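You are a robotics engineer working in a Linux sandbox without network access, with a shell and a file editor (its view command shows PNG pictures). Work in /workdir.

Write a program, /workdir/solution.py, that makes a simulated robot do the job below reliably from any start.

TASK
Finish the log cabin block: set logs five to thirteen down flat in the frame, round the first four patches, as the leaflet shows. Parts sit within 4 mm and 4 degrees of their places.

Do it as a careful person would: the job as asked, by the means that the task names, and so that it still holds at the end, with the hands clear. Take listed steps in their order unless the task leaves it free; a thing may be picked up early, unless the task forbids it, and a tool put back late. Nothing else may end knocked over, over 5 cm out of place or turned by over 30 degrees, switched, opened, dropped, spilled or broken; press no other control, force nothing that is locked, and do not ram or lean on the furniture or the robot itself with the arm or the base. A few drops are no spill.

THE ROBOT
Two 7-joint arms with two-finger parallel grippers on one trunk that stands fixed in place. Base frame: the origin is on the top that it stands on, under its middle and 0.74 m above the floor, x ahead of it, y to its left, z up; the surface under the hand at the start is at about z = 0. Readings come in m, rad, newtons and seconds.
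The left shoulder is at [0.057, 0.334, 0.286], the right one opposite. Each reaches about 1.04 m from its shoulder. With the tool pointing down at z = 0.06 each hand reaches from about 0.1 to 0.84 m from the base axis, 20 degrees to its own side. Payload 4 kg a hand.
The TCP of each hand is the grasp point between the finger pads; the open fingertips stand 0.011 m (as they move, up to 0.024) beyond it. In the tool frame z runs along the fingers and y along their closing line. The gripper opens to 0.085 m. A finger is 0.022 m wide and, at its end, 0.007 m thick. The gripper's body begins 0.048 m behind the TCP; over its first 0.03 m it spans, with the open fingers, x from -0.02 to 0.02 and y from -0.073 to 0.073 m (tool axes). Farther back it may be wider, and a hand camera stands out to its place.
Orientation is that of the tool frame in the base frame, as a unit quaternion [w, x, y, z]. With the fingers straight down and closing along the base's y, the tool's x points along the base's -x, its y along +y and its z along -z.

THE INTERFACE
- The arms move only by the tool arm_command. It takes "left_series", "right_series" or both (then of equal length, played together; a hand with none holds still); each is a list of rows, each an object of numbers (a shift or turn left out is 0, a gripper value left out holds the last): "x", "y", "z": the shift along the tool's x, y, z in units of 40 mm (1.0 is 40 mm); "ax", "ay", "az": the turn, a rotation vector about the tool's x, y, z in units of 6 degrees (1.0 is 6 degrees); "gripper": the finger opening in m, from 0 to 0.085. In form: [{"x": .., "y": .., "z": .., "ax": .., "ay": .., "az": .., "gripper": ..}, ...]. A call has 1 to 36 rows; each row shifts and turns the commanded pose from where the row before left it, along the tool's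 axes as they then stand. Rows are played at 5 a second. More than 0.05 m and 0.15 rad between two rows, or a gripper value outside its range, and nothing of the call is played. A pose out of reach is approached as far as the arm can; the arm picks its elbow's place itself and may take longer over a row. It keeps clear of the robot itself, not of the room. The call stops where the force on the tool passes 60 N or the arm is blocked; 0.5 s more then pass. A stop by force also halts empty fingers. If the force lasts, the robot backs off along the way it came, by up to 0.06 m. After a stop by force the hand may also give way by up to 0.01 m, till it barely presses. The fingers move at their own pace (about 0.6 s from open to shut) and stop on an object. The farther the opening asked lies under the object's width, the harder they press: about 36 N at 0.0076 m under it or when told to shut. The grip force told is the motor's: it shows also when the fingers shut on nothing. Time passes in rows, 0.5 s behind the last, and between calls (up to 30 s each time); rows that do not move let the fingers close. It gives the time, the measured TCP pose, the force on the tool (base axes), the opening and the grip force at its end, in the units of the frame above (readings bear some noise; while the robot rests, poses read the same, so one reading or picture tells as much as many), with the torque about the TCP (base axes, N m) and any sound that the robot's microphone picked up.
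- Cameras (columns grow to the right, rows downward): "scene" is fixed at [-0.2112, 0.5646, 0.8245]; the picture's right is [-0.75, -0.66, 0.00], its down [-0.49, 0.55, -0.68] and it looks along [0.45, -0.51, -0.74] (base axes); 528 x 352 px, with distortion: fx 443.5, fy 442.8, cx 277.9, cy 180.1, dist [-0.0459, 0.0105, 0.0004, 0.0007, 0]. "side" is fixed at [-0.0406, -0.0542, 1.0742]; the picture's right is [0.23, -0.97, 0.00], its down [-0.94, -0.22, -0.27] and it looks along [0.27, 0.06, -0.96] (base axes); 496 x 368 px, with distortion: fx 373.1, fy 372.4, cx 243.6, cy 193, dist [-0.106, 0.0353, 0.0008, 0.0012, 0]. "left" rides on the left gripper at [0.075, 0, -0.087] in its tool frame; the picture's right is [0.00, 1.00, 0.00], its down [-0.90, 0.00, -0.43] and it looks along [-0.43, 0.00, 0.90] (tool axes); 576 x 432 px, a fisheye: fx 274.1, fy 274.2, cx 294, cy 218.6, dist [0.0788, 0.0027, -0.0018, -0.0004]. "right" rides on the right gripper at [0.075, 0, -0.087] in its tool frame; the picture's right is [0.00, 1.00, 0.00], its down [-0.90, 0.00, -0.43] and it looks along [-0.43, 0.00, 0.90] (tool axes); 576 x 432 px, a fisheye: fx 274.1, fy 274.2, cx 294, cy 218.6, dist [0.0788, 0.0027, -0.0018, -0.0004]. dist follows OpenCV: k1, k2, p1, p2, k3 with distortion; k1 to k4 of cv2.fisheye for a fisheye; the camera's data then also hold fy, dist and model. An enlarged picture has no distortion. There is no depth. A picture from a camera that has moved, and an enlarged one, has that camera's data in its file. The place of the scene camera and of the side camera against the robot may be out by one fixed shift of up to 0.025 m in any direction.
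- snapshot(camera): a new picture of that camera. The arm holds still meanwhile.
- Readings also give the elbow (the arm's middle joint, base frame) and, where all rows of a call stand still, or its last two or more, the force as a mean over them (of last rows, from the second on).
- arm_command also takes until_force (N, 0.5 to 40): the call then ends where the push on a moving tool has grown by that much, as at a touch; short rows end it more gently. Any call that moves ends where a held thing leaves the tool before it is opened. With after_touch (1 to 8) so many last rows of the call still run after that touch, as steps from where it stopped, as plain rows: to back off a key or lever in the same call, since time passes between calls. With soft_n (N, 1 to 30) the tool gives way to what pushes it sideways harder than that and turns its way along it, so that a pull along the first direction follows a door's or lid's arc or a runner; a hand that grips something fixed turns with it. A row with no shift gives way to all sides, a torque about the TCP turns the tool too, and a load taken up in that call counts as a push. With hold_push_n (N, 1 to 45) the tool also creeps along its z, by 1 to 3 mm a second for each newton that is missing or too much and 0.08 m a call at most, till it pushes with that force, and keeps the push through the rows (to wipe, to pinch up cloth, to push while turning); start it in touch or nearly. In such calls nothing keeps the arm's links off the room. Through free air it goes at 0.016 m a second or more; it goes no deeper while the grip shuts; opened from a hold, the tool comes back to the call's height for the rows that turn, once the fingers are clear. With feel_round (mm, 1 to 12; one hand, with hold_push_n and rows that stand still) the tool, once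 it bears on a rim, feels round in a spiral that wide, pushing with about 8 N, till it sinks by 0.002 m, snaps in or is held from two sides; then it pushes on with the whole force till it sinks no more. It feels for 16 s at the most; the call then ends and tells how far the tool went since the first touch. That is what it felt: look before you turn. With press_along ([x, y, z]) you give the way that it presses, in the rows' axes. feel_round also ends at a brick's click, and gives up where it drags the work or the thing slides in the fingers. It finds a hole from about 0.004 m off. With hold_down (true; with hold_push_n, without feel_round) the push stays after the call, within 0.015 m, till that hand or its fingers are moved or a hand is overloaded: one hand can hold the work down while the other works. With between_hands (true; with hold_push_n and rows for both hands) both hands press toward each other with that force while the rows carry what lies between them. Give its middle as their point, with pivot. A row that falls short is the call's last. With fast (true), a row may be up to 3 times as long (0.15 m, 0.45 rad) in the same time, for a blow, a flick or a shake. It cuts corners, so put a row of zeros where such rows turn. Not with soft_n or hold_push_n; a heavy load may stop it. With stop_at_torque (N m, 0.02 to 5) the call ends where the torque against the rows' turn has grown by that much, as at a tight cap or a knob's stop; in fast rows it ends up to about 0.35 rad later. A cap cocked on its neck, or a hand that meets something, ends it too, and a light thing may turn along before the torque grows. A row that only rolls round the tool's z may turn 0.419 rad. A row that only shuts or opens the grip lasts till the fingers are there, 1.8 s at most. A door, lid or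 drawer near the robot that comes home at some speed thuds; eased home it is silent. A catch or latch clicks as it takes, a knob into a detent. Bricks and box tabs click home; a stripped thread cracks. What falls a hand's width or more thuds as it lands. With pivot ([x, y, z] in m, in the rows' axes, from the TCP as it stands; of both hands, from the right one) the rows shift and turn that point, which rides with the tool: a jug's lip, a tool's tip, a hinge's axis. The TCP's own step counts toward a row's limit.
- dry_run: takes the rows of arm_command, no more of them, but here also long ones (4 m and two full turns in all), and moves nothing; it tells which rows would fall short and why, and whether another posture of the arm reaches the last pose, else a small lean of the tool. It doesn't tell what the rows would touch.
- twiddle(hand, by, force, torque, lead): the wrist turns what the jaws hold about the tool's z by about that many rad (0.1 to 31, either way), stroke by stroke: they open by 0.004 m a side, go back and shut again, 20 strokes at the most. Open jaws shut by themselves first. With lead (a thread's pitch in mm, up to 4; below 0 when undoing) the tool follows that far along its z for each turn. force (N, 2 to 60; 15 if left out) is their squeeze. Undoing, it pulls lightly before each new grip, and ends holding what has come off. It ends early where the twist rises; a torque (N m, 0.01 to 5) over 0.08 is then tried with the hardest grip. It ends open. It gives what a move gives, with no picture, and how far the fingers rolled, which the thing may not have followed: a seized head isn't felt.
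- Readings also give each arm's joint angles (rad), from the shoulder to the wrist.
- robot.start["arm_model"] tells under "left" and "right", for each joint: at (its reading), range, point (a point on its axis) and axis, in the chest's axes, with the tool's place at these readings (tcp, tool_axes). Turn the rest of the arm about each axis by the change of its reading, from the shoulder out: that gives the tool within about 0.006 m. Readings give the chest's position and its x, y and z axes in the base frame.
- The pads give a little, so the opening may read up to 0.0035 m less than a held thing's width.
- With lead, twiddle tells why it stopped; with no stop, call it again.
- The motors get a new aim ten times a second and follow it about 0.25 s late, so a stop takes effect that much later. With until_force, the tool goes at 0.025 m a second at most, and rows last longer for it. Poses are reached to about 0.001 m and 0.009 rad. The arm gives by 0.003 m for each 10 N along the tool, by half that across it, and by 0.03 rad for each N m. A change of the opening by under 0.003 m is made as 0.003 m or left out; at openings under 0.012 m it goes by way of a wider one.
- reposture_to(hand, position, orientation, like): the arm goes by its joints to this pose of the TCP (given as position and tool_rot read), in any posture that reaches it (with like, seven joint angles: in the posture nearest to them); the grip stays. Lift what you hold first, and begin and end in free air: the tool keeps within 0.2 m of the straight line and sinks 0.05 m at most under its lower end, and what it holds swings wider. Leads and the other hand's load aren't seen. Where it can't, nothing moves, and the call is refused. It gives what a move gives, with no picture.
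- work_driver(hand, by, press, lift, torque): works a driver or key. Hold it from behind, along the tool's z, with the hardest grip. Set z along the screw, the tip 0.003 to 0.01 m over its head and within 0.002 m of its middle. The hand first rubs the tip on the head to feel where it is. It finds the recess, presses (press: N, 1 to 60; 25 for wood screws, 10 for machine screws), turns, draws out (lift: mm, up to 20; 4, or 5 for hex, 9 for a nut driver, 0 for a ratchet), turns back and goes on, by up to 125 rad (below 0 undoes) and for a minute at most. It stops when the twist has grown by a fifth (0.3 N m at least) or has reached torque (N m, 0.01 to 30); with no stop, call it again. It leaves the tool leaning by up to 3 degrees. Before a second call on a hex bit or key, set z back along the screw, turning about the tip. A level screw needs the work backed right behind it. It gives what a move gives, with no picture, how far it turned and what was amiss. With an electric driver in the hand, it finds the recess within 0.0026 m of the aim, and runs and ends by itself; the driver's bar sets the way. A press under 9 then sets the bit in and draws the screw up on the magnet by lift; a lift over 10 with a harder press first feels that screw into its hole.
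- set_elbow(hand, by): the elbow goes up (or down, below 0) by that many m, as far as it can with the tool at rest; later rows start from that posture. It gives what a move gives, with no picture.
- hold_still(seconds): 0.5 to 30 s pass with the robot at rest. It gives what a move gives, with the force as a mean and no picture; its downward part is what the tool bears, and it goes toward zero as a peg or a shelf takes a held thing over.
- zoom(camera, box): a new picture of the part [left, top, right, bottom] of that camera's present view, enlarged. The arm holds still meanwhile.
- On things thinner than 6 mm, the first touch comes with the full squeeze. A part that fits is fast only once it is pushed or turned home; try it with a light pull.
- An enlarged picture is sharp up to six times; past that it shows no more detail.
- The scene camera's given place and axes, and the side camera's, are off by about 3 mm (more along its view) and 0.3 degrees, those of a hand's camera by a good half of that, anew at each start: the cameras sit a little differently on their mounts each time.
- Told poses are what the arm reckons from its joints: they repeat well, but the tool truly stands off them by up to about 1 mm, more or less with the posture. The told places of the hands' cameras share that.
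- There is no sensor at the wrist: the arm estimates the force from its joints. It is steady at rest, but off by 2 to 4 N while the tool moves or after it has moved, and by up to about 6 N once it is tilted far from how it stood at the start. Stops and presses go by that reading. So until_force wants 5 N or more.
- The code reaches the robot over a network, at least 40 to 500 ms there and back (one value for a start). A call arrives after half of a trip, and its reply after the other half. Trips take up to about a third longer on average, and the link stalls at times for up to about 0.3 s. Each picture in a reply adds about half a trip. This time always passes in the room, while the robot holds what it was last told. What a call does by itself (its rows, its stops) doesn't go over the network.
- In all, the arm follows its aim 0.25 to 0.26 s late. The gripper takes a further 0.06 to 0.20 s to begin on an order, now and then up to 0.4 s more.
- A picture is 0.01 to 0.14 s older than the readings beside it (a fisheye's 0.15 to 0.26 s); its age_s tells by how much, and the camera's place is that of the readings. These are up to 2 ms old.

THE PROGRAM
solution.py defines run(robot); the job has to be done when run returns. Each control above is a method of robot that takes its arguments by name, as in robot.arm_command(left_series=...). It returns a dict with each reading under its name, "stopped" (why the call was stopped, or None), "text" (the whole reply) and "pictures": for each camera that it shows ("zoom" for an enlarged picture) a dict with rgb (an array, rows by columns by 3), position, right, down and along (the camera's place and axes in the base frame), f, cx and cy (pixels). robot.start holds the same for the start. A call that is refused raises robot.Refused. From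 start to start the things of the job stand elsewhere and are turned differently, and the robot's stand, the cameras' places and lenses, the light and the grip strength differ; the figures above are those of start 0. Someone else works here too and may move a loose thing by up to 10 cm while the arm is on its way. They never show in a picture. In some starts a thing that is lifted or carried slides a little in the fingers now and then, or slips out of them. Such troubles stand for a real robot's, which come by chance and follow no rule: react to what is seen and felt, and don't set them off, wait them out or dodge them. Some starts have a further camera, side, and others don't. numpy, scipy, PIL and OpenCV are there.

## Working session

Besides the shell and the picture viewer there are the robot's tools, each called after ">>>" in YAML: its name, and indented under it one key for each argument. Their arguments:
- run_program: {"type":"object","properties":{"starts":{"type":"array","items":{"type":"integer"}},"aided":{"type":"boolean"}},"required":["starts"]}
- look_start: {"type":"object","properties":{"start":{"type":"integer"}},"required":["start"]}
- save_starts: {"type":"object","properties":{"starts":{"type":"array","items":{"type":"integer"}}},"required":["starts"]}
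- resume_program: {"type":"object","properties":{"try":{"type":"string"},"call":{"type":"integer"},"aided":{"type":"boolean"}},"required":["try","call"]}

Start 0 reads:
clock: 0.0
left_position: [0.4647, 0.282, 0.3073]
left_tool_rot: [0.001, -0.001, 1.0, -0.001]
left_force: [0.0, 0.0, 0.0]
left_ft_torque: [0.0, 0.0, 0.0]
left_width: 0.0851
left_grasp_force: 0.0
left_joint angles: [-0.67, 0.499, -1.227, 1.546, 0.473, 1.428, 2.555]
left_elbow: [0.2079, 0.4589, 0.6582]
right_position: [0.4546, -0.0714, 0.2659]
right_tool_rot: [0.0, 0.0, 1.0, 0.0]
right_force: [0.0, 0.0, 0.0]
right_ft_torque: [0.0, 0.0, 0.0]
right_width: 0.0851
right_grasp_force: 0.1
right_joint angles: [0.304, 0.457, -0.424, 1.445, 0.19, 1.279, 2.398]
right_elbow: [0.2372, -0.281, 0.664]
chest position: [-0.0001, 0.0001, 0.2859]
chest axes: [[1.0, 0.0004, 0.0], [-0.0004, 1.0, 0.0], [0.0, 0.0, 1.0]]
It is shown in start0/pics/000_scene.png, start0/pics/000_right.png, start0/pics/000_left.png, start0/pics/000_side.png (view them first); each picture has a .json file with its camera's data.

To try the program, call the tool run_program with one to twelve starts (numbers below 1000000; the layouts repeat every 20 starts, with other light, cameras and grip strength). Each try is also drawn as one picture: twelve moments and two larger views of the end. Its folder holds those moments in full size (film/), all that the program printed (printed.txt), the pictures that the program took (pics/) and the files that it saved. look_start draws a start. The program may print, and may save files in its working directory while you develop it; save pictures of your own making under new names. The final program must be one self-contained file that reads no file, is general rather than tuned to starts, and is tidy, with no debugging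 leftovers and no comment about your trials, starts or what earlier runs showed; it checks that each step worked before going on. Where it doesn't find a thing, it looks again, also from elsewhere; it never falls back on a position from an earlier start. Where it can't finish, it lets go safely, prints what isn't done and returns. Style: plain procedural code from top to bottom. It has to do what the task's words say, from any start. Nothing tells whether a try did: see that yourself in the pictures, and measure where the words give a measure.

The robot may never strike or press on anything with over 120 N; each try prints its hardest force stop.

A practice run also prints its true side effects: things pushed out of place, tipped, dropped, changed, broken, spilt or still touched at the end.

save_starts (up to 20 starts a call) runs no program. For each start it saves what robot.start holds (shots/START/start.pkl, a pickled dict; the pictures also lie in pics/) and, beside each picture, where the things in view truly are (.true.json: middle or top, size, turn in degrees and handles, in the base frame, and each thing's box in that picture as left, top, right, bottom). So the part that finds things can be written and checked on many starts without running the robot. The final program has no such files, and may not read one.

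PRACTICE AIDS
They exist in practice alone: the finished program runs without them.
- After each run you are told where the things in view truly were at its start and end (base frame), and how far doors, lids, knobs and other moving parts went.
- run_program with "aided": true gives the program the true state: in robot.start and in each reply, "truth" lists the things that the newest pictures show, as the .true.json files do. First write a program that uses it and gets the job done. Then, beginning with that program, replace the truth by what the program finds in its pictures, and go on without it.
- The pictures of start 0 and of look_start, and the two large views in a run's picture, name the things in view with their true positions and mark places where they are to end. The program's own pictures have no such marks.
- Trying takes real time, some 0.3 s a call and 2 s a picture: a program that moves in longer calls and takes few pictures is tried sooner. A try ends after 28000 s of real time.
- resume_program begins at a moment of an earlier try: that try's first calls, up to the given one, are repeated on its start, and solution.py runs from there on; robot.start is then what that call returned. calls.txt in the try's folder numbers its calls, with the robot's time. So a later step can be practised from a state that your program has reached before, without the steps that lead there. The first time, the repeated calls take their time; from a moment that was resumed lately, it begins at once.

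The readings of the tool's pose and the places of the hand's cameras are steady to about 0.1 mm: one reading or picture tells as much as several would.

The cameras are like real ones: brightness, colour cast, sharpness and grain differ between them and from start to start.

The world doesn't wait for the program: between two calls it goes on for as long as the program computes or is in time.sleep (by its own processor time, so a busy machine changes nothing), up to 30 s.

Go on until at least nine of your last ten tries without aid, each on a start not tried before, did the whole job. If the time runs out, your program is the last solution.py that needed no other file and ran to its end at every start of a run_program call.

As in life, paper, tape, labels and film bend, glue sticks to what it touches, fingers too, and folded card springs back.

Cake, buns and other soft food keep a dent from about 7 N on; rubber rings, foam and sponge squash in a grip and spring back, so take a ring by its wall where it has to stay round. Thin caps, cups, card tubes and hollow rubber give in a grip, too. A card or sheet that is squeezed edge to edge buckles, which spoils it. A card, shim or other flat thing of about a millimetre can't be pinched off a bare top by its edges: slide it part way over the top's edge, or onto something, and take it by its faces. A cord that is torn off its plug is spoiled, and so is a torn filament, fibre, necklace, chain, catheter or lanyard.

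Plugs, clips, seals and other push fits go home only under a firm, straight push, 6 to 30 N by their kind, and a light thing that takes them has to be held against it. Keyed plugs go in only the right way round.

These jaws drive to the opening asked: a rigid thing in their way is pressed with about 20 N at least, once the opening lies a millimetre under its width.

```bash
cd /workdir; ls -laR . | head -50; for f in start0/pics/*.json; do echo $f; cat $f; echo; done; nproc; python3 -V
```

```text
.:
total 16
drwxr-xr-x  4 agent agent 4096 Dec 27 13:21 .
drwxr-xr-x 22 root  root  4096 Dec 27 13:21 ..
drwxr-xr-x  2 agent agent 4096 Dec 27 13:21 pics
drwxr-xr-x  3 agent agent 4096 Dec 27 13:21 start0

./pics:
total 8
drwxr-xr-x 2 agent agent 4096 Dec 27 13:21 .
drwxr-xr-x 4 agent agent 4096 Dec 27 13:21 ..

./start0:
total 12
drwxr-xr-x 3 agent agent 4096 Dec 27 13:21 .
drwxr-xr-x 4 agent agent 4096 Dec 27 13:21 ..
drwxr-xr-x 2 agent agent 4096 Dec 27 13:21 pics

./start0/pics:
total 1344
drwxr-xr-x 2 agent agent   4096 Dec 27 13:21 .
drwxr-xr-x 3 agent agent   4096 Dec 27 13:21 ..
-rw-r--r-- 1 agent agent    274 Jan  1  1970 000_left.json
-rw-r--r-- 1 agent agent 376261 Jan  1  1970 000_left.png
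-rw-r--r-- 1 agent agent    269 Jan  1  1970 000_right.json
-rw-r--r-- 1 agent agent 361795 Jan  1  1970 000_right.png
-rw-r--r-- 1 agent agent    278 Jan  1  1970 000_scene.json
-rw-r--r-- 1 agent agent 315349 Jan  1  1970 000_scene.png
-rw-r--r-- 1 agent agent    276 Jan  1  1970 000_side.json
-rw-r--r-- 1 agent agent 293045 Jan  1  1970 000_side.png
start0/pics/000_left.json
{"position": [0.3893, 0.2822, 0.3944], "right": [-0.0023, 1.0, -0.0015], "down": [0.9024, 0.0027, 0.4309], "along": [0.4309, -0.0004, -0.9024], "f": 274.1, "cx": 294.0, "cy": 218.6, "fy": 274.2, "dist": [0.0788, 0.0027, -0.0018, -0.0004], "model": "fisheye", "age_s": 0.206}
start0/pics/000_right.json
{"position": [0.379, -0.0712, 0.3527], "right": [-0.0003, 1.0, 0.0], "down": [0.9028, 0.0003, 0.4301], "along": [0.4301, 0.0001, -0.9028], "f": 274.1, "cx": 294.0, "cy": 218.6, "fy": 274.2, "dist": [0.0788, 0.0027, -0.0018, -0.0004], "model": "fisheye", "age_s": 0.198}
start0/pics/000_scene.json
{"position": [-0.2112, 0.5646, 0.8245], "right": [-0.7517, -0.6595, 0.0], "down": [-0.4862, 0.5541, -0.6757], "along": [0.4456, -0.5079, -0.7372], "f": 443.5, "cx": 277.9, "cy": 180.1, "fy": 442.8, "dist": [-0.0459, 0.0105, 0.0004, 0.0007, 0], "model": "radial", "age_s": 0.043}
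start0/pics/000_side.json
{"position": [-0.0406, -0.0542, 1.0742], "right": [0.2328, -0.9725, 0.0], "down": [-0.9356, -0.2239, -0.2731], "along": [0.2656, 0.0636, -0.962], "f": 373.1, "cx": 243.6, "cy": 193.0, "fy": 372.4, "dist": [-0.106, 0.0353, 0.0008, 0.0012, 0], "model": "radial", "age_s": 0.034}
2
Python 3.13.15
```

View /workdir/start0/pics/000_scene.png

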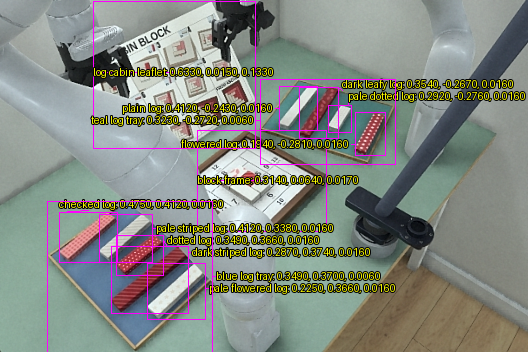

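View /workdir/start0/pics/000_right.png

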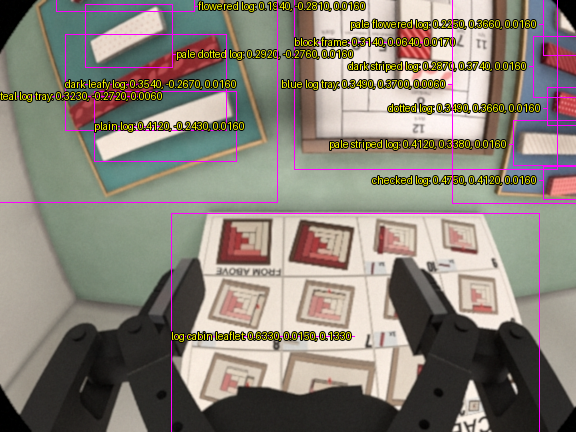

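View /workdir/start0/pics/000_left.png

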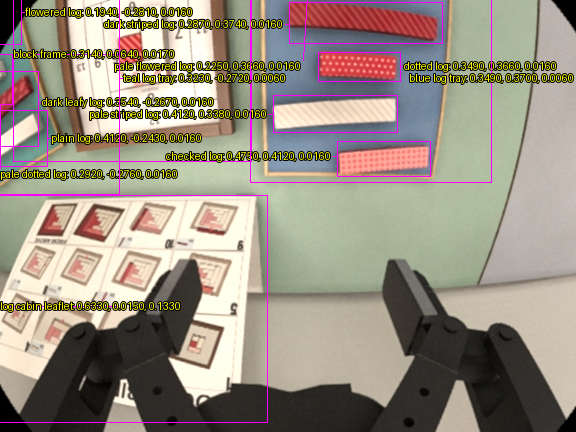

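View /workdir/start0/pics/000_side.png

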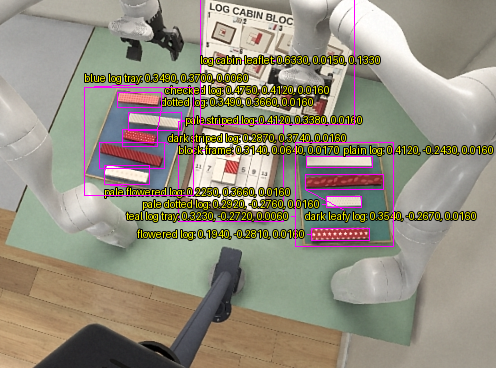

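>>> save_starts:
  starts: [0,1,2,3,4,5,6,7,8,9,10,11,12,13,14,15,16,17,18,19]

```text
shots/0: start.pkl, pics/000_scene.true.json, pics/000_right.true.json, pics/000_left.true.json, pics/000_side.true.json
shots/1: start.pkl, pics/000_scene.true.json, pics/000_right.true.json, pics/000_left.true.json, pics/000_side.true.json
shots/2: start.pkl, pics/000_scene.true.json, pics/000_right.true.json, pics/000_left.true.json, pics/000_side.true.json
shots/3: start.pkl, pics/000_scene.true.json, pics/000_right.true.json, pics/000_left.true.json, pics/000_side.true.json
shots/4: start.pkl, pics/000_scene.true.json, pics/000_right.true.json, pics/000_left.true.json, pics/000_side.true.json
shots/5: start.pkl, pics/000_scene.true.json, pics/000_right.true.json, pics/000_left.true.json, pics/000_side.true.json
shots/6: start.pkl, pics/000_scene.true.json, pics/000_right.true.json, pics/000_left.true.json, pics/000_side.true.json
shots/7: start.pkl, pics/000_scene.true.json, pics/000_right.true.json, pics/000_left.true.json, pics/000_side.true.json
shots/8: start.pkl, pics/000_scene.true.json, pics/000_right.true.json, pics/000_left.true.json, pics/000_side.true.json
shots/9: start.pkl, pics/000_scene.true.json, pics/000_right.true.json, pics/000_left.true.json, pics/000_side.true.json
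shots/10: start.pkl, pics/000_scene.true.json, pics/000_right.true.json, pics/000_left.true.json, pics/000_side.true.json
shots/11: start.pkl, pics/000_scene.true.json, pics/000_right.true.json, pics/000_left.true.json, pics/000_side.true.json
shots/12: start.pkl, pics/000_scene.true.json, pics/000_right.true.json, pics/000_left.true.json, pics/000_side.true.json
shots/13: start.pkl, pics/000_scene.true.json, pics/000_right.true.json, pics/000_left.true.json, pics/000_side.true.json
shots/14: start.pkl, pics/000_scene.true.json, pics/000_right.true.json, pics/000_left.true.json, pics/000_side.true.json
shots/15: start.pkl, pics/000_scene.true.json, pics/000_right.true.json, pics/000_left.true.json, pics/000_side.true.json
shots/16: start.pkl, pics/000_scene.true.json, pics/000_right.true.json, pics/000_left.true.json, pics/000_side.true.json
shots/17: start.pkl, pics/000_scene.true.json, pics/000_right.true.json, pics/000_left.true.json, pics/000_side.true.json
shots/18: start.pkl, pics/000_scene.true.json, pics/000_right.true.json, pics/000_left.true.json, pics/000_side.true.json
shots/19: start.pkl, pics/000_scene.true.json, pics/000_right.true.json, pics/000_left.true.json, pics/000_side.true.json
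```

>>> look_start:
  start: 1

```text
clock: 0.0
left_position: [0.4422, 0.1292, 0.2834]
left_tool_rot: [0.0, -0.003, 1.0, -0.001]
left_force: [0.0, 0.0, 0.0]
left_ft_torque: [0.0, 0.0, 0.0]
left_width: 0.0853
left_grasp_force: 0.0
left_joint angles: [0.017, 0.394, -0.67, 1.536, 0.25, 1.297, 2.419]
left_elbow: [0.2179, 0.334, 0.6759]
right_position: [0.4924, -0.23, 0.28]
right_tool_rot: [0.001, 0.0, 1.0, 0.0]
right_force: [0.0, 0.0, 0.0]
right_ft_torque: [0.0, 0.0, 0.0]
right_width: 0.0853
right_grasp_force: 0.0
right_joint angles: [-0.419, 0.548, -1.052, 1.497, 0.48, 1.374, 2.478]
right_elbow: [0.2519, -0.425, 0.6479]
chest position: [0.0, 0.0002, 0.2857]
chest axes: [[1.0, 0.0, 0.0], [0.0, 1.0, 0.0], [0.0, 0.0, 1.0]]
pictures: runs/002_start1/pics/000_scene.png, runs/002_start1/pics/000_right.png, runs/002_start1/pics/000_left.png, runs/002_start1/pics/000_side.png
```

```bash
cd /workdir; cat shots/0/pics/000_side.true.json; echo; ls shots/0/pics; python3 -c "
import pickle
d=pickle.load(open('shots/0/start.pkl','rb'))
for k,v in d.items():
    if k=='pictures':
        for c,p in v.items(): print(c,{a:(b if a!='rgb' else b.shape) for a,b in p.items()})
    else: print(k,v)
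"; python3 -c "import cv2,scipy,numpy;print(cv2.__version__,scipy.__version__,numpy.__version__)"; pip list 2>/dev/null
```

```text
{"time_s": 0.0, "things": [{"name": "block frame", "centre": [0.314, 0.064, 0.017], "size": [0.263, 0.263, 0.034], "yaw": -88.0, "tilt": 0, "foot_top_z": [0.0, 0.034], "box": [178, 121, 283, 221]}, {"name": "pale flowered log", "centre": [0.225, 0.366, 0.016], "size": [0.133, 0.031, 0.016], "yaw": -88.0, "tilt": 0, "foot_top_z": [0.008, 0.024], "box": [104, 165, 149, 184]}, {"name": "dark striped log", "centre": [0.287, 0.374, 0.016], "size": [0.196, 0.031, 0.016], "yaw": -91.0, "tilt": 0, "foot_top_z": [0.008, 0.024], "box": [99, 142, 164, 168]}, {"name": "dotted log", "centre": [0.349, 0.366, 0.016], "size": [0.101, 0.031, 0.016], "yaw": -89.0, "tilt": 0, "foot_top_z": [0.008, 0.024], "box": [122, 129, 157, 146]}, {"name": "pale striped log", "centre": [0.412, 0.338, 0.016], "size": [0.164, 0.031, 0.016], "yaw": -85.0, "tilt": 0, "foot_top_z": [0.008, 0.024], "box": [128, 112, 181, 130]}, {"name": "checked log", "centre": [0.475, 0.412, 0.016], "size": [0.133, 0.031, 0.016], "yaw": 97.0, "tilt": 0, "foot_top_z": [0.008, 0.024], "box": [117, 92, 161, 107]}, {"name": "flowered log", "centre": [0.194, -0.281, 0.016], "size": [0.164, 0.031, 0.016], "yaw": 105.0, "tilt": 0, "foot_top_z": [0.008, 0.024], "box": [311, 228, 369, 240]}, {"name": "pale dotted log", "centre": [0.292, -0.276, 0.016], "size": [0.101, 0.031, 0.016], "yaw": -76.0, "tilt": 0, "foot_top_z": [0.008, 0.024], "box": [326, 196, 361, 207]}, {"name": "dark leafy log", "centre": [0.354, -0.267, 0.016], "size": [0.228, 0.031, 0.016], "yaw": -74.0, "tilt": 0, "foot_top_z": [0.008, 0.024], "box": [305, 174, 383, 189]}, {"name": "plain log", "centre": [0.412, -0.243, 0.016], "size":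 [0.196, 0.031, 0.016], "yaw": -77.0, "tilt": 0, "foot_top_z": [0.008, 0.024], "box": [306, 156, 372, 167]}, {"name": "log cabin leaflet", "centre": [0.633, 0.015, 0.133], "size": [0.42, 0.193, 0.265], "yaw": -90.0, "tilt": 0, "foot_top_z": [0.0, 0.265], "box": [200, -1, 354, 124]}, {"name": "blue log tray", "centre": [0.349, 0.37, 0.006], "size": [0.26, 0.31, 0.011], "yaw": -90.0, "tilt": 0, "foot_top_z": [0.0, 0.011], "box": [84, 87, 193, 195]}, {"name": "teal log tray", "centre": [0.323, -0.272, 0.006], "size": [0.26, 0.31, 0.011], "yaw": -75.0, "tilt": 0, "foot_top_z": [0.0, 0.011], "box": [295, 142, 393, 246]}]}
000_left.json
000_left.png
000_left.true.json
000_right.json
000_right.png
000_right.true.json
000_scene.json
000_scene.png
000_scene.true.json
000_side.json
000_side.png
000_side.true.json
stopped None
text clock: 0.0
left_position: [0.4647, 0.282, 0.3073]
left_tool_rot: [0.001, -0.001, 1.0, -0.001]
left_force: [0.0, 0.0, 0.0]
left_ft_torque: [0.0, 0.0, 0.0]
left_width: 0.0851
left_grasp_force: 0.0
left_joint angles: [-0.67, 0.499, -1.227, 1.546, 0.473, 1.428, 2.555]
left_elbow: [0.2079, 0.4589, 0.6582]
right_position: [0.4546, -0.0714, 0.2659]
right_tool_rot: [0.0, 0.0, 1.0, 0.0]
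right_force: [0.0, 0.0, 0.0]
right_ft_torque: [0.0, 0.0, 0.0]
right_width: 0.0851
right_grasp_force: 0.1
right_joint angles: [0.304, 0.457, -0.424, 1.445, 0.19, 1.279, 2.398]
right_elbow: [0.2372, -0.281, 0.664]
chest position: [-0.0001, 0.0001, 0.2859]
chest axes: [[1.0, 0.0004, 0.0], [-0.0004, 1.0, 0.0], [0.0, 0.0, 1.0]]
clock 0.0
left_position [0.4647, 0.282, 0.3073]
left_tool_rot [0.001, -0.001, 1.0, -0.001]
left_force [0.0, 0.0, 0.0]
left_ft_torque [0.0, 0.0, 0.0]
left_width 0.0851
left_grasp_force 0.0
left_joint angles [-0.67, 0.499, -1.227, 1.546, 0.473, 1.428, 2.555]
left_elbow [0.2079, 0.4589, 0.6582]
right_position [0.4546, -0.0714, 0.2659]
right_tool_rot [0.0, 0.0, 1.0, 0.0]
right_force [0.0, 0.0, 0.0]
right_ft_torque [0.0, 0.0, 0.0]
right_width 0.0851
right_grasp_force 0.1
right_joint angles [0.304, 0.457, -0.424, 1.445, 0.19, 1.279, 2.398]
right_elbow [0.2372, -0.281, 0.664]
chest position [-0.0001, 0.0001, 0.2859]
chest axes [[1.0, 0.0004, 0.0], [-0.0004, 1.0, 0.0], [0.0, 0.0, 1.0]]
scene {'position': array([-0.2112,  0.5646,  0.8245]), 'right': array([-0.7517, -0.6595,  0.    ]), 'down': array([-0.4862,  0.5541, -0.6757]), 'along': array([ 0.4456, -0.5079, -0.7372]), 'f': 443.5, 'cx': 277.9, 'cy': 180.1, 'fy': 442.8, 'dist': array([-0.0459,  0.0105,  0.0004,  0.0007,  0.    ]), 'model': 'radial', 'age_s': 0.043, 'rgb': (352, 528, 3)}
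right {'position': array([ 0.379 , -0.0712,  0.3527]), 'right': array([-3.e-04,  1.e+00,  0.e+00]), 'down': array([9.028e-01, 3.000e-04, 4.301e-01]), 'along': array([ 4.301e-01,  1.000e-04, -9.028e-01]), 'f': 274.1, 'cx': 294.0, 'cy': 218.6, 'fy': 274.2, 'dist': array([ 0.0788,  0.0027, -0.0018, -0.0004]), 'model': 'fisheye', 'age_s': 0.198, 'rgb': (432, 576, 3)}
left {'position': array([0.3893, 0.2822, 0.3944]), 'right': array([-0.0023,  1.    , -0.0015]), 'down': array([0.9024, 0.0027, 0.4309]), 'along': array([ 4.309e-01, -4.000e-04, -9.024e-01]), 'f': 274.1, 'cx': 294.0, 'cy': 218.6, 'fy': 274.2, 'dist': array([ 0.0788,  0.0027, -0.0018, -0.0004]), 'model': 'fisheye', 'age_s': 0.206, 'rgb': (432, 576, 3)}
side {'position': array([-0.0406, -0.0542,  1.0742]), 'right': array([ 0.2328, -0.9725,  0.    ]), 'down': array([-0.9356, -0.2239, -0.2731]), 'along': array([ 0.2656,  0.0636, -0.962 ]), 'f': 373.1, 'cx': 243.6, 'cy': 193.0, 'fy': 372.4, 'dist': array([-0.106 ,  0.0353,  0.0008,  0.0012,  0.    ]), 'model': 'radial', 'age_s': 0.034, 'rgb': (368, 496, 3)}
arm_model {'left': {'at': [-0.66986, 0.49951, -1.22644, 1.54619, 0.47211, 1.42855, 2.55551], 'range': [[-3.05433, 3.05433], [-2.19911, 2.19911], [-3.05433, 3.05433], [0.03491, 2.53073], [-3.05433, 3.05433], [-2.04204, 2.04204], [-3.05433, 3.05433]], 'point': [[0.06, 0.33, -0.1283], [0.0567, 0.3342, 0.0], [0.1317, 0.4018, 0.1847], [0.2079, 0.4594, 0.3722], [0.3772, 0.3406, 0.3459], [0.4646, 0.2825, 0.3311], [0.4647, 0.2821, 0.1636]], 'axis': [[0.0, 0.0, -1.0], [-0.6209, 0.7839, 0.0], [0.3755, 0.2974, 0.8778], [0.4381, 0.7777, -0.4509], [0.8257, -0.5464, -0.1401], [0.5517, 0.834, -0.0007], [0.001, -0.0015, -1.0]], 'slides': [False, False, False, False, False, False, False], 'tcp': [0.4648, 0.2819, 0.0216], 'tool_axes':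 [[-1.0, -0.0017, -0.001], [-0.0017, 1.0, -0.0015], [0.001, -0.0015, -1.0]]}, 'right': {'at': [0.30421, 0.45797, -0.42359, 1.44443, 0.19111, 1.2795, 2.39738], 'range': [[-3.05433, 3.05433], [-2.19911, 2.19911], [-3.05433, 3.05433], [0.03491, 2.53073], [-3.05433, 3.05433], [-2.04204, 2.04204], [-3.05433, 3.05433]], 'point': [[0.06, -0.33, -0.1283], [0.0616, -0.3351, 0.0], [0.1523, -0.3134, 0.1887], [0.237, -0.2807, 0.3786], [0.38, -0.1406, 0.32], [0.4545, -0.0718, 0.2896], [0.4545, -0.0716, 0.1221]], 'axis': [[0.0, 0.0, 1.0], [-0.2995, 0.9541, 0.0], [-0.4218, -0.1324, -0.897], [-0.6248, 0.7594, 0.1817], [-0.705, -0.6487, 0.2868], [-0.6771, 0.7359, -0.0002], [-0.0004, -0.0002, 1.0]], 'slides': [False, False, False, False, False, False, False], 'tcp': [0.4546, -0.0716, -0.0199], 'tool_axes': [[-1.0, 0.0003, -0.0004], [0.0003, 1.0, 0.0002], [0.0004, 0.0002, -1.0]]}}
4.12.0 1.16.1 2.3.5
```

View /workdir/runs/002_start1/pics/000_side.png

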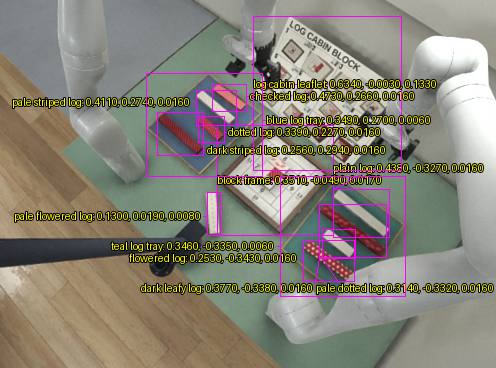

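```bash
cd /workdir; cat > tab.py <<'E'
import json,glob,pickle
for s in range(20):
    th={}
    for f in glob.glob(f'shots/{s}/pics/*.true.json'):
        for t in json.load(open(f))['things']: th[t['name']]=t
    d=pickle.load(open(f'shots/{s}/start.pkl','rb'))
    print('---',s,list(d['pictures']),d['left_position'],d['right_position'],d['left_tool_rot'],d['right_tool_rot'],d['chest position'], d['arm_model']['left']['point'][1], d['arm_model']['right']['point'][1])
    for n,t in th.items(): print('  ',n.ljust(20),t['centre'],t['size'],t['yaw'],t['tilt'],t['foot_top_z'],{k:v for k,v in t.items() if k not in('name','centre','size','yaw','tilt','foot_top_z','box')} or '')
E
python3 tab.py | cut -c1-220 > tab.txt; head -150 tab.txt
```

```text
--- 0 ['scene', 'right', 'left', 'side'] [0.4647, 0.282, 0.3073] [0.4546, -0.0714, 0.2659] [0.001, -0.001, 1.0, -0.001] [0.0, 0.0, 1.0, 0.0] [-0.0001, 0.0001, 0.2859] [0.0567, 0.3342, 0.0] [0.0616, -0.3351, 0.0]
   block frame          [0.314, 0.064, 0.017] [0.263, 0.263, 0.034] -88.0 0 [0.0, 0.034] 
   pale flowered log    [0.225, 0.366, 0.016] [0.133, 0.031, 0.016] -88.0 0 [0.008, 0.024] 
   dark striped log     [0.287, 0.374, 0.016] [0.196, 0.031, 0.016] -91.0 0 [0.008, 0.024] 
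   dotted log           [0.349, 0.366, 0.016] [0.101, 0.031, 0.016] -89.0 0 [0.008, 0.024] 
   pale striped log     [0.412, 0.338, 0.016] [0.164, 0.031, 0.016] -85.0 0 [0.008, 0.024] 
   checked log          [0.475, 0.412, 0.016] [0.133, 0.031, 0.016] 97.0 0 [0.008, 0.024] 
   flowered log         [0.194, -0.281, 0.016] [0.164, 0.031, 0.016] 105.0 0 [0.008, 0.024] 
   pale dotted log      [0.292, -0.276, 0.016] [0.101, 0.031, 0.016] -76.0 0 [0.008, 0.024] 
   dark leafy log       [0.354, -0.267, 0.016] [0.228, 0.031, 0.016] -74.0 0 [0.008, 0.024] 
   plain log            [0.412, -0.243, 0.016] [0.196, 0.031, 0.016] -77.0 0 [0.008, 0.024] 
   log cabin leaflet    [0.633, 0.015, 0.133] [0.42, 0.193, 0.265] -90.0 0 [0.0, 0.265] 
   blue log tray        [0.349, 0.37, 0.006] [0.26, 0.31, 0.011] -90.0 0 [0.0, 0.011] 
   teal log tray        [0.323, -0.272, 0.006] [0.26, 0.31, 0.011] -75.0 0 [0.0, 0.011] 
--- 1 ['scene', 'right', 'left', 'side'] [0.4422, 0.1292, 0.2834] [0.4924, -0.23, 0.28] [0.0, -0.003, 1.0, -0.001] [0.001, 0.0, 1.0, 0.0] [0.0, 0.0002, 0.2857] [0.0601, 0.3354, 0.0] [0.0578, -0.3349, 0.0]
   block frame          [0.351, -0.049, 0.017] [0.263, 0.263, 0.034] -90.0 0 [0.0, 0.034] 
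   pale flowered log    [0.13, 0.019, 0.008] [0.133, 0.031, 0.016] -131.0 0 [0.0, 0.016] 
   dark striped log     [0.256, 0.294, 0.016] [0.196, 0.031, 0.016] -91.0 0 [0.008, 0.024] 
   dotted log           [0.339, 0.227, 0.016] [0.101, 0.031, 0.016] 86.0 0 [0.008, 0.024] 
   pale striped log     [0.411, 0.274, 0.016] [0.164, 0.031, 0.016] -92.0 0 [0.008, 0.024] 
   checked log          [0.473, 0.266, 0.016] [0.133, 0.031, 0.016] -89.0 0 [0.008, 0.024] 
   flowered log         [0.253, -0.343, 0.016] [0.164, 0.031, 0.016] -86.0 0 [0.008, 0.024] 
   pale dotted log      [0.314, -0.332, 0.016] [0.101, 0.031, 0.016] -89.0 0 [0.008, 0.024] 
   dark leafy log       [0.377, -0.338, 0.016] [0.228, 0.031, 0.016] -87.0 0 [0.008, 0.024] 
   plain log            [0.438, -0.327, 0.016] [0.196, 0.031, 0.016] -90.0 0 [0.008, 0.024] 
   log cabin leaflet    [0.634, -0.003, 0.133] [0.42, 0.193, 0.265] -90.0 0 [0.0, 0.265] 
   blue log tray        [0.349, 0.27, 0.006] [0.26, 0.31, 0.011] -90.0 0 [0.0, 0.011] 
   teal log tray        [0.346, -0.335, 0.006] [0.26, 0.31, 0.011] -88.0 0 [0.0, 0.011] 
--- 2 ['scene', 'right', 'left', 'side'] [0.444, 0.1198, 0.2976] [0.4728, -0.2683, 0.3377] [0.001, 0.002, 1.0, 0.0] [0.001, 0.0, 1.0, 0.0] [0.0001, -0.0002, 0.2857] [0.0606, 0.3353, 0.0] [0.0567, -0.3343, 0.0]
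   block frame          [0.32, -0.023, 0.017] [0.263, 0.263, 0.034] -86.0 0 [0.0, 0.034] 
   pale flowered log    [0.082, 0.142, 0.008] [0.133, 0.031, 0.016] -126.0 0 [0.0, 0.016] 
   dark striped log     [0.275, 0.244, 0.016] [0.196, 0.031, 0.016] 88.0 0 [0.008, 0.024] 
   dotted log           [0.349, 0.266, 0.016] [0.101, 0.031, 0.016] -89.0 0 [0.008, 0.024] 
   pale striped log     [0.603, 0.308, 0.008] [0.164, 0.031, 0.016] 111.0 0 [0.0, 0.016] 
   checked log          [0.413, 0.226, 0.016] [0.133, 0.031, 0.016] 75.0 0 [0.008, 0.024] 
   flowered log         [0.233, -0.369, 0.016] [0.164, 0.031, 0.016] -71.0 0 [0.008, 0.024] 
   pale dotted log      [0.3, -0.331, 0.016] [0.101, 0.031, 0.016] -89.0 0 [0.008, 0.024] 
   dark leafy log       [0.362, -0.337, 0.016] [0.228, 0.031, 0.016] -88.0 0 [0.008, 0.024] 
   plain log            [0.424, -0.327, 0.016] [0.196, 0.031, 0.016] -90.0 0 [0.008, 0.024] 
   log cabin leaflet    [0.629, -0.03, 0.133] [0.42, 0.193, 0.265] -90.0 0 [0.0, 0.265] 
   blue log tray        [0.349, 0.27, 0.006] [0.26, 0.31, 0.011] -90.0 0 [0.0, 0.011] 
   teal log tray        [0.331, -0.334, 0.006] [0.26, 0.31, 0.011] -88.0 0 [0.0, 0.011] 
--- 3 ['scene', 'right', 'left', 'side'] [0.4467, 0.44, 0.3226] [0.3763, 0.0071, 0.2848] [0.0, 0.0, 1.0, 0.0] [0.0, 0.0, 1.0, 0.0] [-0.0001, 0.0002, 0.2858] [0.0628, 0.3346, 0.0] [0.0639, -0.3337, 0.0]
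   block frame          [0.289, 0.104, 0.017] [0.263, 0.263, 0.034] -90.0 0 [0.0, 0.034] 
   pale flowered log    [0.095, 0.133, 0.008] [0.133, 0.031, 0.016] 109.0 0 [0.0, 0.016] 
   dark striped log     [0.237, 0.424, 0.016] [0.196, 0.031, 0.016] -91.0 0 [0.008, 0.024] 
   dotted log           [0.299, 0.416, 0.016] [0.101, 0.031, 0.016] -90.0 0 [0.008, 0.024] 
   pale striped log     [0.361, 0.424, 0.016] [0.164, 0.031, 0.016] -92.0 0 [0.008, 0.024] 
   checked log          [0.423, 0.416, 0.016] [0.133, 0.031, 0.016] -89.0 0 [0.008, 0.024] 
   flowered log         [0.199, -0.209, 0.016] [0.164, 0.031, 0.016] -91.0 0 [0.008, 0.024] 
   pale dotted log      [0.261, -0.204, 0.016] [0.101, 0.031, 0.016] -93.0 0 [0.008, 0.024] 
   dark leafy log       [0.323, -0.214, 0.016] [0.228, 0.031, 0.016] -92.0 0 [0.008, 0.024] 
   plain log            [0.385, -0.209, 0.016] [0.196, 0.031, 0.016] -94.0 0 [0.008, 0.024] 
   log cabin leaflet    [0.588, 0.106, 0.133] [0.42, 0.193, 0.265] -90.0 0 [0.0, 0.265] 
   blue log tray        [0.299, 0.42, 0.006] [0.26, 0.31, 0.011] -90.0 0 [0.0, 0.011] 
   teal log tray        [0.292, -0.209, 0.006] [0.26, 0.31, 0.011] -92.0 0 [0.0, 0.011] 
--- 4 ['scene', 'right', 'left', 'side'] [0.4354, 0.1485, 0.2981] [0.4345, -0.1509, 0.3134] [0.0, -0.001, 1.0, 0.0] [0.001, 0.0, 1.0, 0.001] [-0.0001, 0.0001, 0.2859] [0.0599, 0.3354, 0.0] [0.0597, -0.3354, 0.0]
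   block frame          [0.325, -0.027, 0.017] [0.263, 0.263, 0.034] 90.0 0 [0.0, 0.034] 
   pale flowered log    [0.028, 0.156, 0.008] [0.133, 0.031, 0.016] 102.0 0 [0.0, 0.016] 
   dark striped log     [0.287, 0.274, 0.016] [0.196, 0.031, 0.016] -91.0 0 [0.008, 0.024] 
   dotted log           [0.359, 0.253, 0.016] [0.101, 0.031, 0.016] 89.0 0 [0.008, 0.024] 
   pale striped log     [0.411, 0.274, 0.016] [0.164, 0.031, 0.016] -92.0 0 [0.008, 0.024] 
   checked log          [0.473, 0.266, 0.016] [0.133, 0.031, 0.016] -89.0 0 [0.008, 0.024] 
   flowered log         [0.082, -0.152, 0.008] [0.164, 0.031, 0.016] -100.0 0 [0.0, 0.016] 
   pale dotted log      [0.318, -0.326, 0.016] [0.101, 0.031, 0.016] -91.0 0 [0.008, 0.024] 
   dark leafy log       [0.38, -0.334, 0.016] [0.228, 0.031, 0.016] -89.0 0 [0.008, 0.024] 
   plain log            [0.459, -0.306, 0.016] [0.196, 0.031, 0.016] 87.0 0 [0.008, 0.024] 
   log cabin leaflet    [0.636, -0.04, 0.133] [0.42, 0.193, 0.265] -91.0 0 [0.0, 0.265] 
   blue log tray        [0.349, 0.27, 0.006] [0.26, 0.31, 0.011] -90.0 0 [0.0, 0.011] 
   teal log tray        [0.349, -0.33, 0.006] [0.26, 0.31, 0.011] -90.0 0 [0.0, 0.011] 
--- 5 ['scene', 'right', 'left', 'side'] [0.4317, 0.159, 0.2782] [0.4521, -0.302, 0.3443] [0.0, -0.001, 1.0, 0.0] [0.0, 0.0, 1.0, -0.001] [0.0, -0.0001, 0.2857] [0.0597, 0.3354, 0.0] [0.0561, -0.3337, 0.0]
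   block frame          [0.318, -0.05, 0.017] [0.263, 0.263, 0.034] -90.0 0 [0.0, 0.034] 
   pale flowered log    [0.223, 0.252, 0.016] [0.133, 0.031, 0.016] -90.0 0 [0.008, 0.024] 
   dark striped log     [0.285, 0.258, 0.016] [0.196, 0.031, 0.016] -93.0 0 [0.008, 0.024] 
   dotted log           [0.347, 0.248, 0.016] [0.101, 0.031, 0.016] -91.0 0 [0.008, 0.024] 
   pale striped log     [0.409, 0.254, 0.016] [0.164, 0.031, 0.016] -94.0 0 [0.008, 0.024] 
   checked log          [0.471, 0.244, 0.016] [0.133, 0.031, 0.016] -91.0 0 [0.008, 0.024] 
   flowered log         [0.236, -0.368, 0.016] [0.164, 0.031, 0.016] 81.0 0 [0.008, 0.024] 
   pale dotted log      [0.313, -0.273, 0.016] [0.101, 0.031, 0.016] 94.0 0 [0.008, 0.024] 
   dark leafy log       [0.38, -0.334, 0.016] [0.228, 0.031, 0.016] -89.0 0 [0.008, 0.024] 
   plain log            [0.442, -0.326, 0.016] [0.196, 0.031, 0.016] -92.0 0 [0.008, 0.024] 
   blue log tray        [0.347, 0.252, 0.006] [0.26, 0.31, 0.011] -92.0 0 [0.0, 0.011] 
   log cabin leaflet    [0.629, -0.007, 0.133] [0.42, 0.193, 0.265] -88.0 0 [0.0, 0.265] 
   teal log tray        [0.349, -0.33, 0.006] [0.26, 0.31, 0.011] -90.0 0 [0.0, 0.011] 
--- 6 ['scene', 'right', 'left', 'side'] [0.388, 0.2476, 0.3493] [0.3676, -0.0825, 0.3459] [0.0, 0.0, 1.0, 0.001] [0.001, 0.0, 1.0, 0.001] [0.0002, -0.0, 0.2858] [0.0643, 0.3268, 0.0] [0.0624, -0.3348, 0.0]
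   block frame          [0.258, 0.068, 0.017] [0.263, 0.263, 0.034] -97.0 0 [0.0, 0.034] 
   pale flowered log    [0.175, 0.366, 0.016] [0.133, 0.031, 0.016] -88.0 0 [0.008, 0.024] 
   dark striped log     [0.237, 0.374, 0.016] [0.196, 0.031, 0.016] -91.0 0 [0.008, 0.024] 
   dotted log           [0.299, 0.366, 0.016] [0.101, 0.031, 0.016] -89.0 0 [0.008, 0.024] 
   pale striped log     [0.361, 0.374, 0.016] [0.164, 0.031, 0.016] -92.0 0 [0.008, 0.024] 
   checked log          [0.566, 0.387, 0.008] [0.133, 0.031, 0.016] 130.0 0 [0.0, 0.016] 
   flowered log         [0.19, -0.257, 0.016] [0.164, 0.031, 0.016] -85.0 0 [0.008, 0.024] 
   pale dotted log      [0.251, -0.245, 0.016] [0.101, 0.031, 0.016] -87.0 0 [0.008, 0.024] 
   dark leafy log       [0.314, -0.248, 0.016] [0.228, 0.031, 0.016] -86.0 0 [0.008, 0.024] 
   plain log            [0.375, -0.236, 0.016] [0.196, 0.031, 0.016] -88.0 0 [0.008, 0.024] 
   log cabin leaflet    [0.575, 0.062, 0.133] [0.42, 0.193, 0.265] -88.0 0 [0.0, 0.265] 
   blue log tray        [0.299, 0.37, 0.006] [0.26, 0.31, 0.011] -90.0 0 [0.0, 0.011] 
   teal log tray        [0.283, -0.246, 0.006] [0.26, 0.31, 0.011] -86.0 0 [0.0, 0.011] 
--- 7 ['scene', 'right', 'left', 'side'] [0.411, 0.2063, 0.2704] [0.4932, -0.229, 0.3154] [0.0, 0.0, 1.0, 0.0] [0.001, -0.001, 1.0, 0.0] [0.0, -0.0, 0.286] [0.0587, 0.3352, 0.0] [0.0577, -0.3349, 0.0]
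   block frame          [0.3, 0.014, 0.017] [0.263, 0.263, 0.034] -95.0 0 [0.0, 0.034] 
   pale flowered log    [0.086, 0.198, 0.008] [0.133, 0.031, 0.016] -112.0 0 [0.0, 0.016] 
   dark striped log     [0.237, 0.324, 0.016] [0.196, 0.031, 0.016] -91.0 0 [0.008, 0.024] 
   dotted log           [0.293, 0.274, 0.016] [0.101, 0.031, 0.016] 102.0 0 [0.008, 0.024] 
   pale striped log     [0.361, 0.324, 0.016] [0.164, 0.031, 0.016] -92.0 0 [0.008, 0.024] 
   checked log          [0.6, 0.357, 0.008] [0.133, 0.031, 0.016] 103.0 0 [0.0, 0.016] 
   flowered log         [0.198, -0.331, 0.016] [0.164, 0.031, 0.016] -89.0 0 [0.008, 0.024] 
   pale dotted log      [0.261, -0.324, 0.016] [0.101, 0.031, 0.016] -91.0 0 [0.008, 0.024] 
   dark leafy log       [0.322, -0.332, 0.016] [0.228, 0.031, 0.016] -90.0 0 [0.008, 0.024] 
   plain log            [0.385, -0.325, 0.016] [0.196, 0.031, 0.016] -92.0 0 [0.008, 0.024] 
   log cabin leaflet    [0.576, 0.038, 0.133] [0.42, 0.193, 0.265] -87.0 0 [0.0, 0.265] 
   blue log tray        [0.299, 0.32, 0.006] [0.26, 0.31, 0.011] -90.0 0 [0.0, 0.011] 
   teal log tray        [0.292, -0.328, 0.006] [0.26, 0.31, 0.011] -90.0 0 [0.0, 0.011] 
--- 8 ['scene', 'right', 'left', 'side'] [0.4634, 0.2836, 0.2792] [0.4432, -0.1224, 0.25] [0.0, -0.001, 1.0, -0.001] [0.0, 0.0, 1.0, 0.0] [-0.0002, -0.0, 0.286] [0.0566, 0.3341, 0.0] [0.0605, -0.3353, 0.0]
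   block frame          [0.348, 0.071, 0.017] [0.263, 0.263, 0.034] -96.0 0 [0.0, 0.034] 
   pale flowered log    [0.134, 0.218, 0.008] [0.133, 0.031, 0.016] 71.0 0 [0.0, 0.016] 
   dark striped log     [0.287, 0.374, 0.016] [0.196, 0.031, 0.016] -91.0 0 [0.008, 0.024] 
   dotted log           [0.349, 0.366, 0.016] [0.101, 0.031, 0.016] -89.0 0 [0.008, 0.024] 
   pale striped log     [0.411, 0.374, 0.016] [0.164, 0.031, 0.016] -92.0 0 [0.008, 0.024] 
   checked log          [0.618, 0.386, 0.008] [0.133, 0.031, 0.016] -124.0 0 [0.0, 0.016] 
   flowered log         [0.239, -0.241, 0.016] [0.164, 0.031, 0.016] -88.0 0 [0.008, 0.024] 
   pale dotted log      [0.289, -0.273, 0.016] [0.101, 0.031, 0.016] 96.0 0 [0.008, 0.024] 
   dark leafy log       [0.363, -0.239, 0.016] [0.228, 0.031, 0.016] -89.0 0 [0.008, 0.024] 
   plain log            [0.425, -0.231, 0.016] [0.196, 0.031, 0.016] -91.0 0 [0.008, 0.024] 
   teal log tray        [0.332, -0.236, 0.006] [0.26, 0.31, 0.011] -89.0 0 [0.0, 0.011] 
   log cabin leaflet    [0.63, 0.047, 0.133] [0.42, 0.193, 0.265] -90.0 0 [0.0, 0.265] 
   blue log tray        [0.349, 0.37, 0.006] [0.26, 0.31, 0.011] -90.0 0 [0.0, 0.011] 
--- 9 ['scene', 'right', 'left', 'side'] [0.4718, 0.3619, 0.2532] [0.3665, -0.0853, 0.3531] [-0.001, 0.0, 1.0, 0.0] [0.001, -0.001, 1.0, 0.001] [-0.0001, -0.0, 0.2857] [0.0625, 0.3347, 0.0] [0.0623, -0.3349, 0.0]
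   block frame          [0.277, 0.12, 0.017] [0.263, 0.263, 0.034] -3.0 0 [0.0, 0.034] 
   pale flowered log    [0.156, 0.434, 0.016] [0.133, 0.031, 0.016] -86.0 0 [0.008, 0.024] 
   dark striped log     [0.218, 0.445, 0.016] [0.196, 0.031, 0.016] -88.0 0 [0.008, 0.024] 
   dotted log           [0.28, 0.44, 0.016] [0.101, 0.031, 0.016] -87.0 0 [0.008, 0.024] 
   pale striped log     [0.448, 0.158, 0.008] [0.164, 0.031, 0.016] -90.0 0 [0.0, 0.016] 
   checked log          [0.404, 0.445, 0.016] [0.133, 0.031, 0.016] -86.0 0 [0.008, 0.024] 
   flowered log         [0.467, -0.201, 0.008] [0.164, 0.031, 0.016] -94.0 0 [0.0, 0.016] 
   pale dotted log      [0.258, -0.165, 0.016] [0.101, 0.031, 0.016] -91.0 0 [0.008, 0.024] 
   dark leafy log       [0.32, -0.172, 0.016] [0.228, 0.031, 0.016] -89.0 0 [0.008, 0.024] 
   plain log            [0.382, -0.164, 0.016] [0.196, 0.031, 0.016] -92.0 0 [0.008, 0.024] 
   log cabin leaflet    [0.582, 0.138, 0.133] [0.42, 0.193, 0.265] -91.0 0 [0.0, 0.265] 
   blue log tray        [0.28, 0.444, 0.006] [0.26, 0.31, 0.011] -87.0 0 [0.0, 0.011] 
   teal log tray        [0.289, -0.168, 0.006] [0.26, 0.31, 0.011] -90.0 0 [0.0, 0.011] 
--- 10 ['scene', 'right', 'left', 'side'] [0.5374, 0.0804, 0.2905] [0.4293, -0.3333, 0.3114] [0.0, -0.001, 1.0, 0.0] [0.0, 0.0, 1.0, 0.0] [0.0001, 0.0001, 0.2858] [0.0613, 0.3352, 0.0] [0.0646, -0.3272, 0.0]
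   block frame          [0.356, -0.132, 0.017] [0.263, 0.263, 0.034] -89.0 0 [0.0, 0.034] 
   pale flowered log    [0.138, 0.172, 0.008] [0.133, 0.031, 0.016] 86.0 0 [0.0, 0.016] 
   dark striped log     [0.286, 0.161, 0.016] [0.196, 0.031, 0.016] -88.0 0 [0.008, 0.024] 
   dotted log           [0.34, 0.116, 0.016] [0.101, 0.031, 0.016] -94.0 0 [0.008, 0.024] 
   pale striped log     [0.41, 0.168, 0.016] [0.164, 0.031, 0.016] -89.0 0 [0.008, 0.024] 
   checked log          [0.472, 0.163, 0.016] [0.133, 0.031, 0.016] -86.0 0 [0.008, 0.024] 
   flowered log         [0.085, -0.155, 0.008] [0.164, 0.031, 0.016] 75.0 0 [0.0, 0.016] 
   pale dotted log      [0.318, -0.426, 0.016] [0.101, 0.031, 0.016] -91.0 0 [0.008, 0.024] 
   dark leafy log       [0.38, -0.434, 0.016] [0.228, 0.031, 0.016] -89.0 0 [0.008, 0.024] 
```

```bash
cd /workdir; mkdir -p v; python3 -c "
import cv2,numpy as np
for k in range(2):
  ims=[cv2.resize(cv2.imread(f'shots/{s}/pics/000_side.png'),(496,368)) for s in range(k*10,k*10+10)]
  ims+= [ims[0]*0]*2
  cv2.imwrite(f'v/side{k}.png',np.vstack([np.hstack(ims[i*4:i*4+4]) for i in range(3)]))
"
```

```text
(no output)
```

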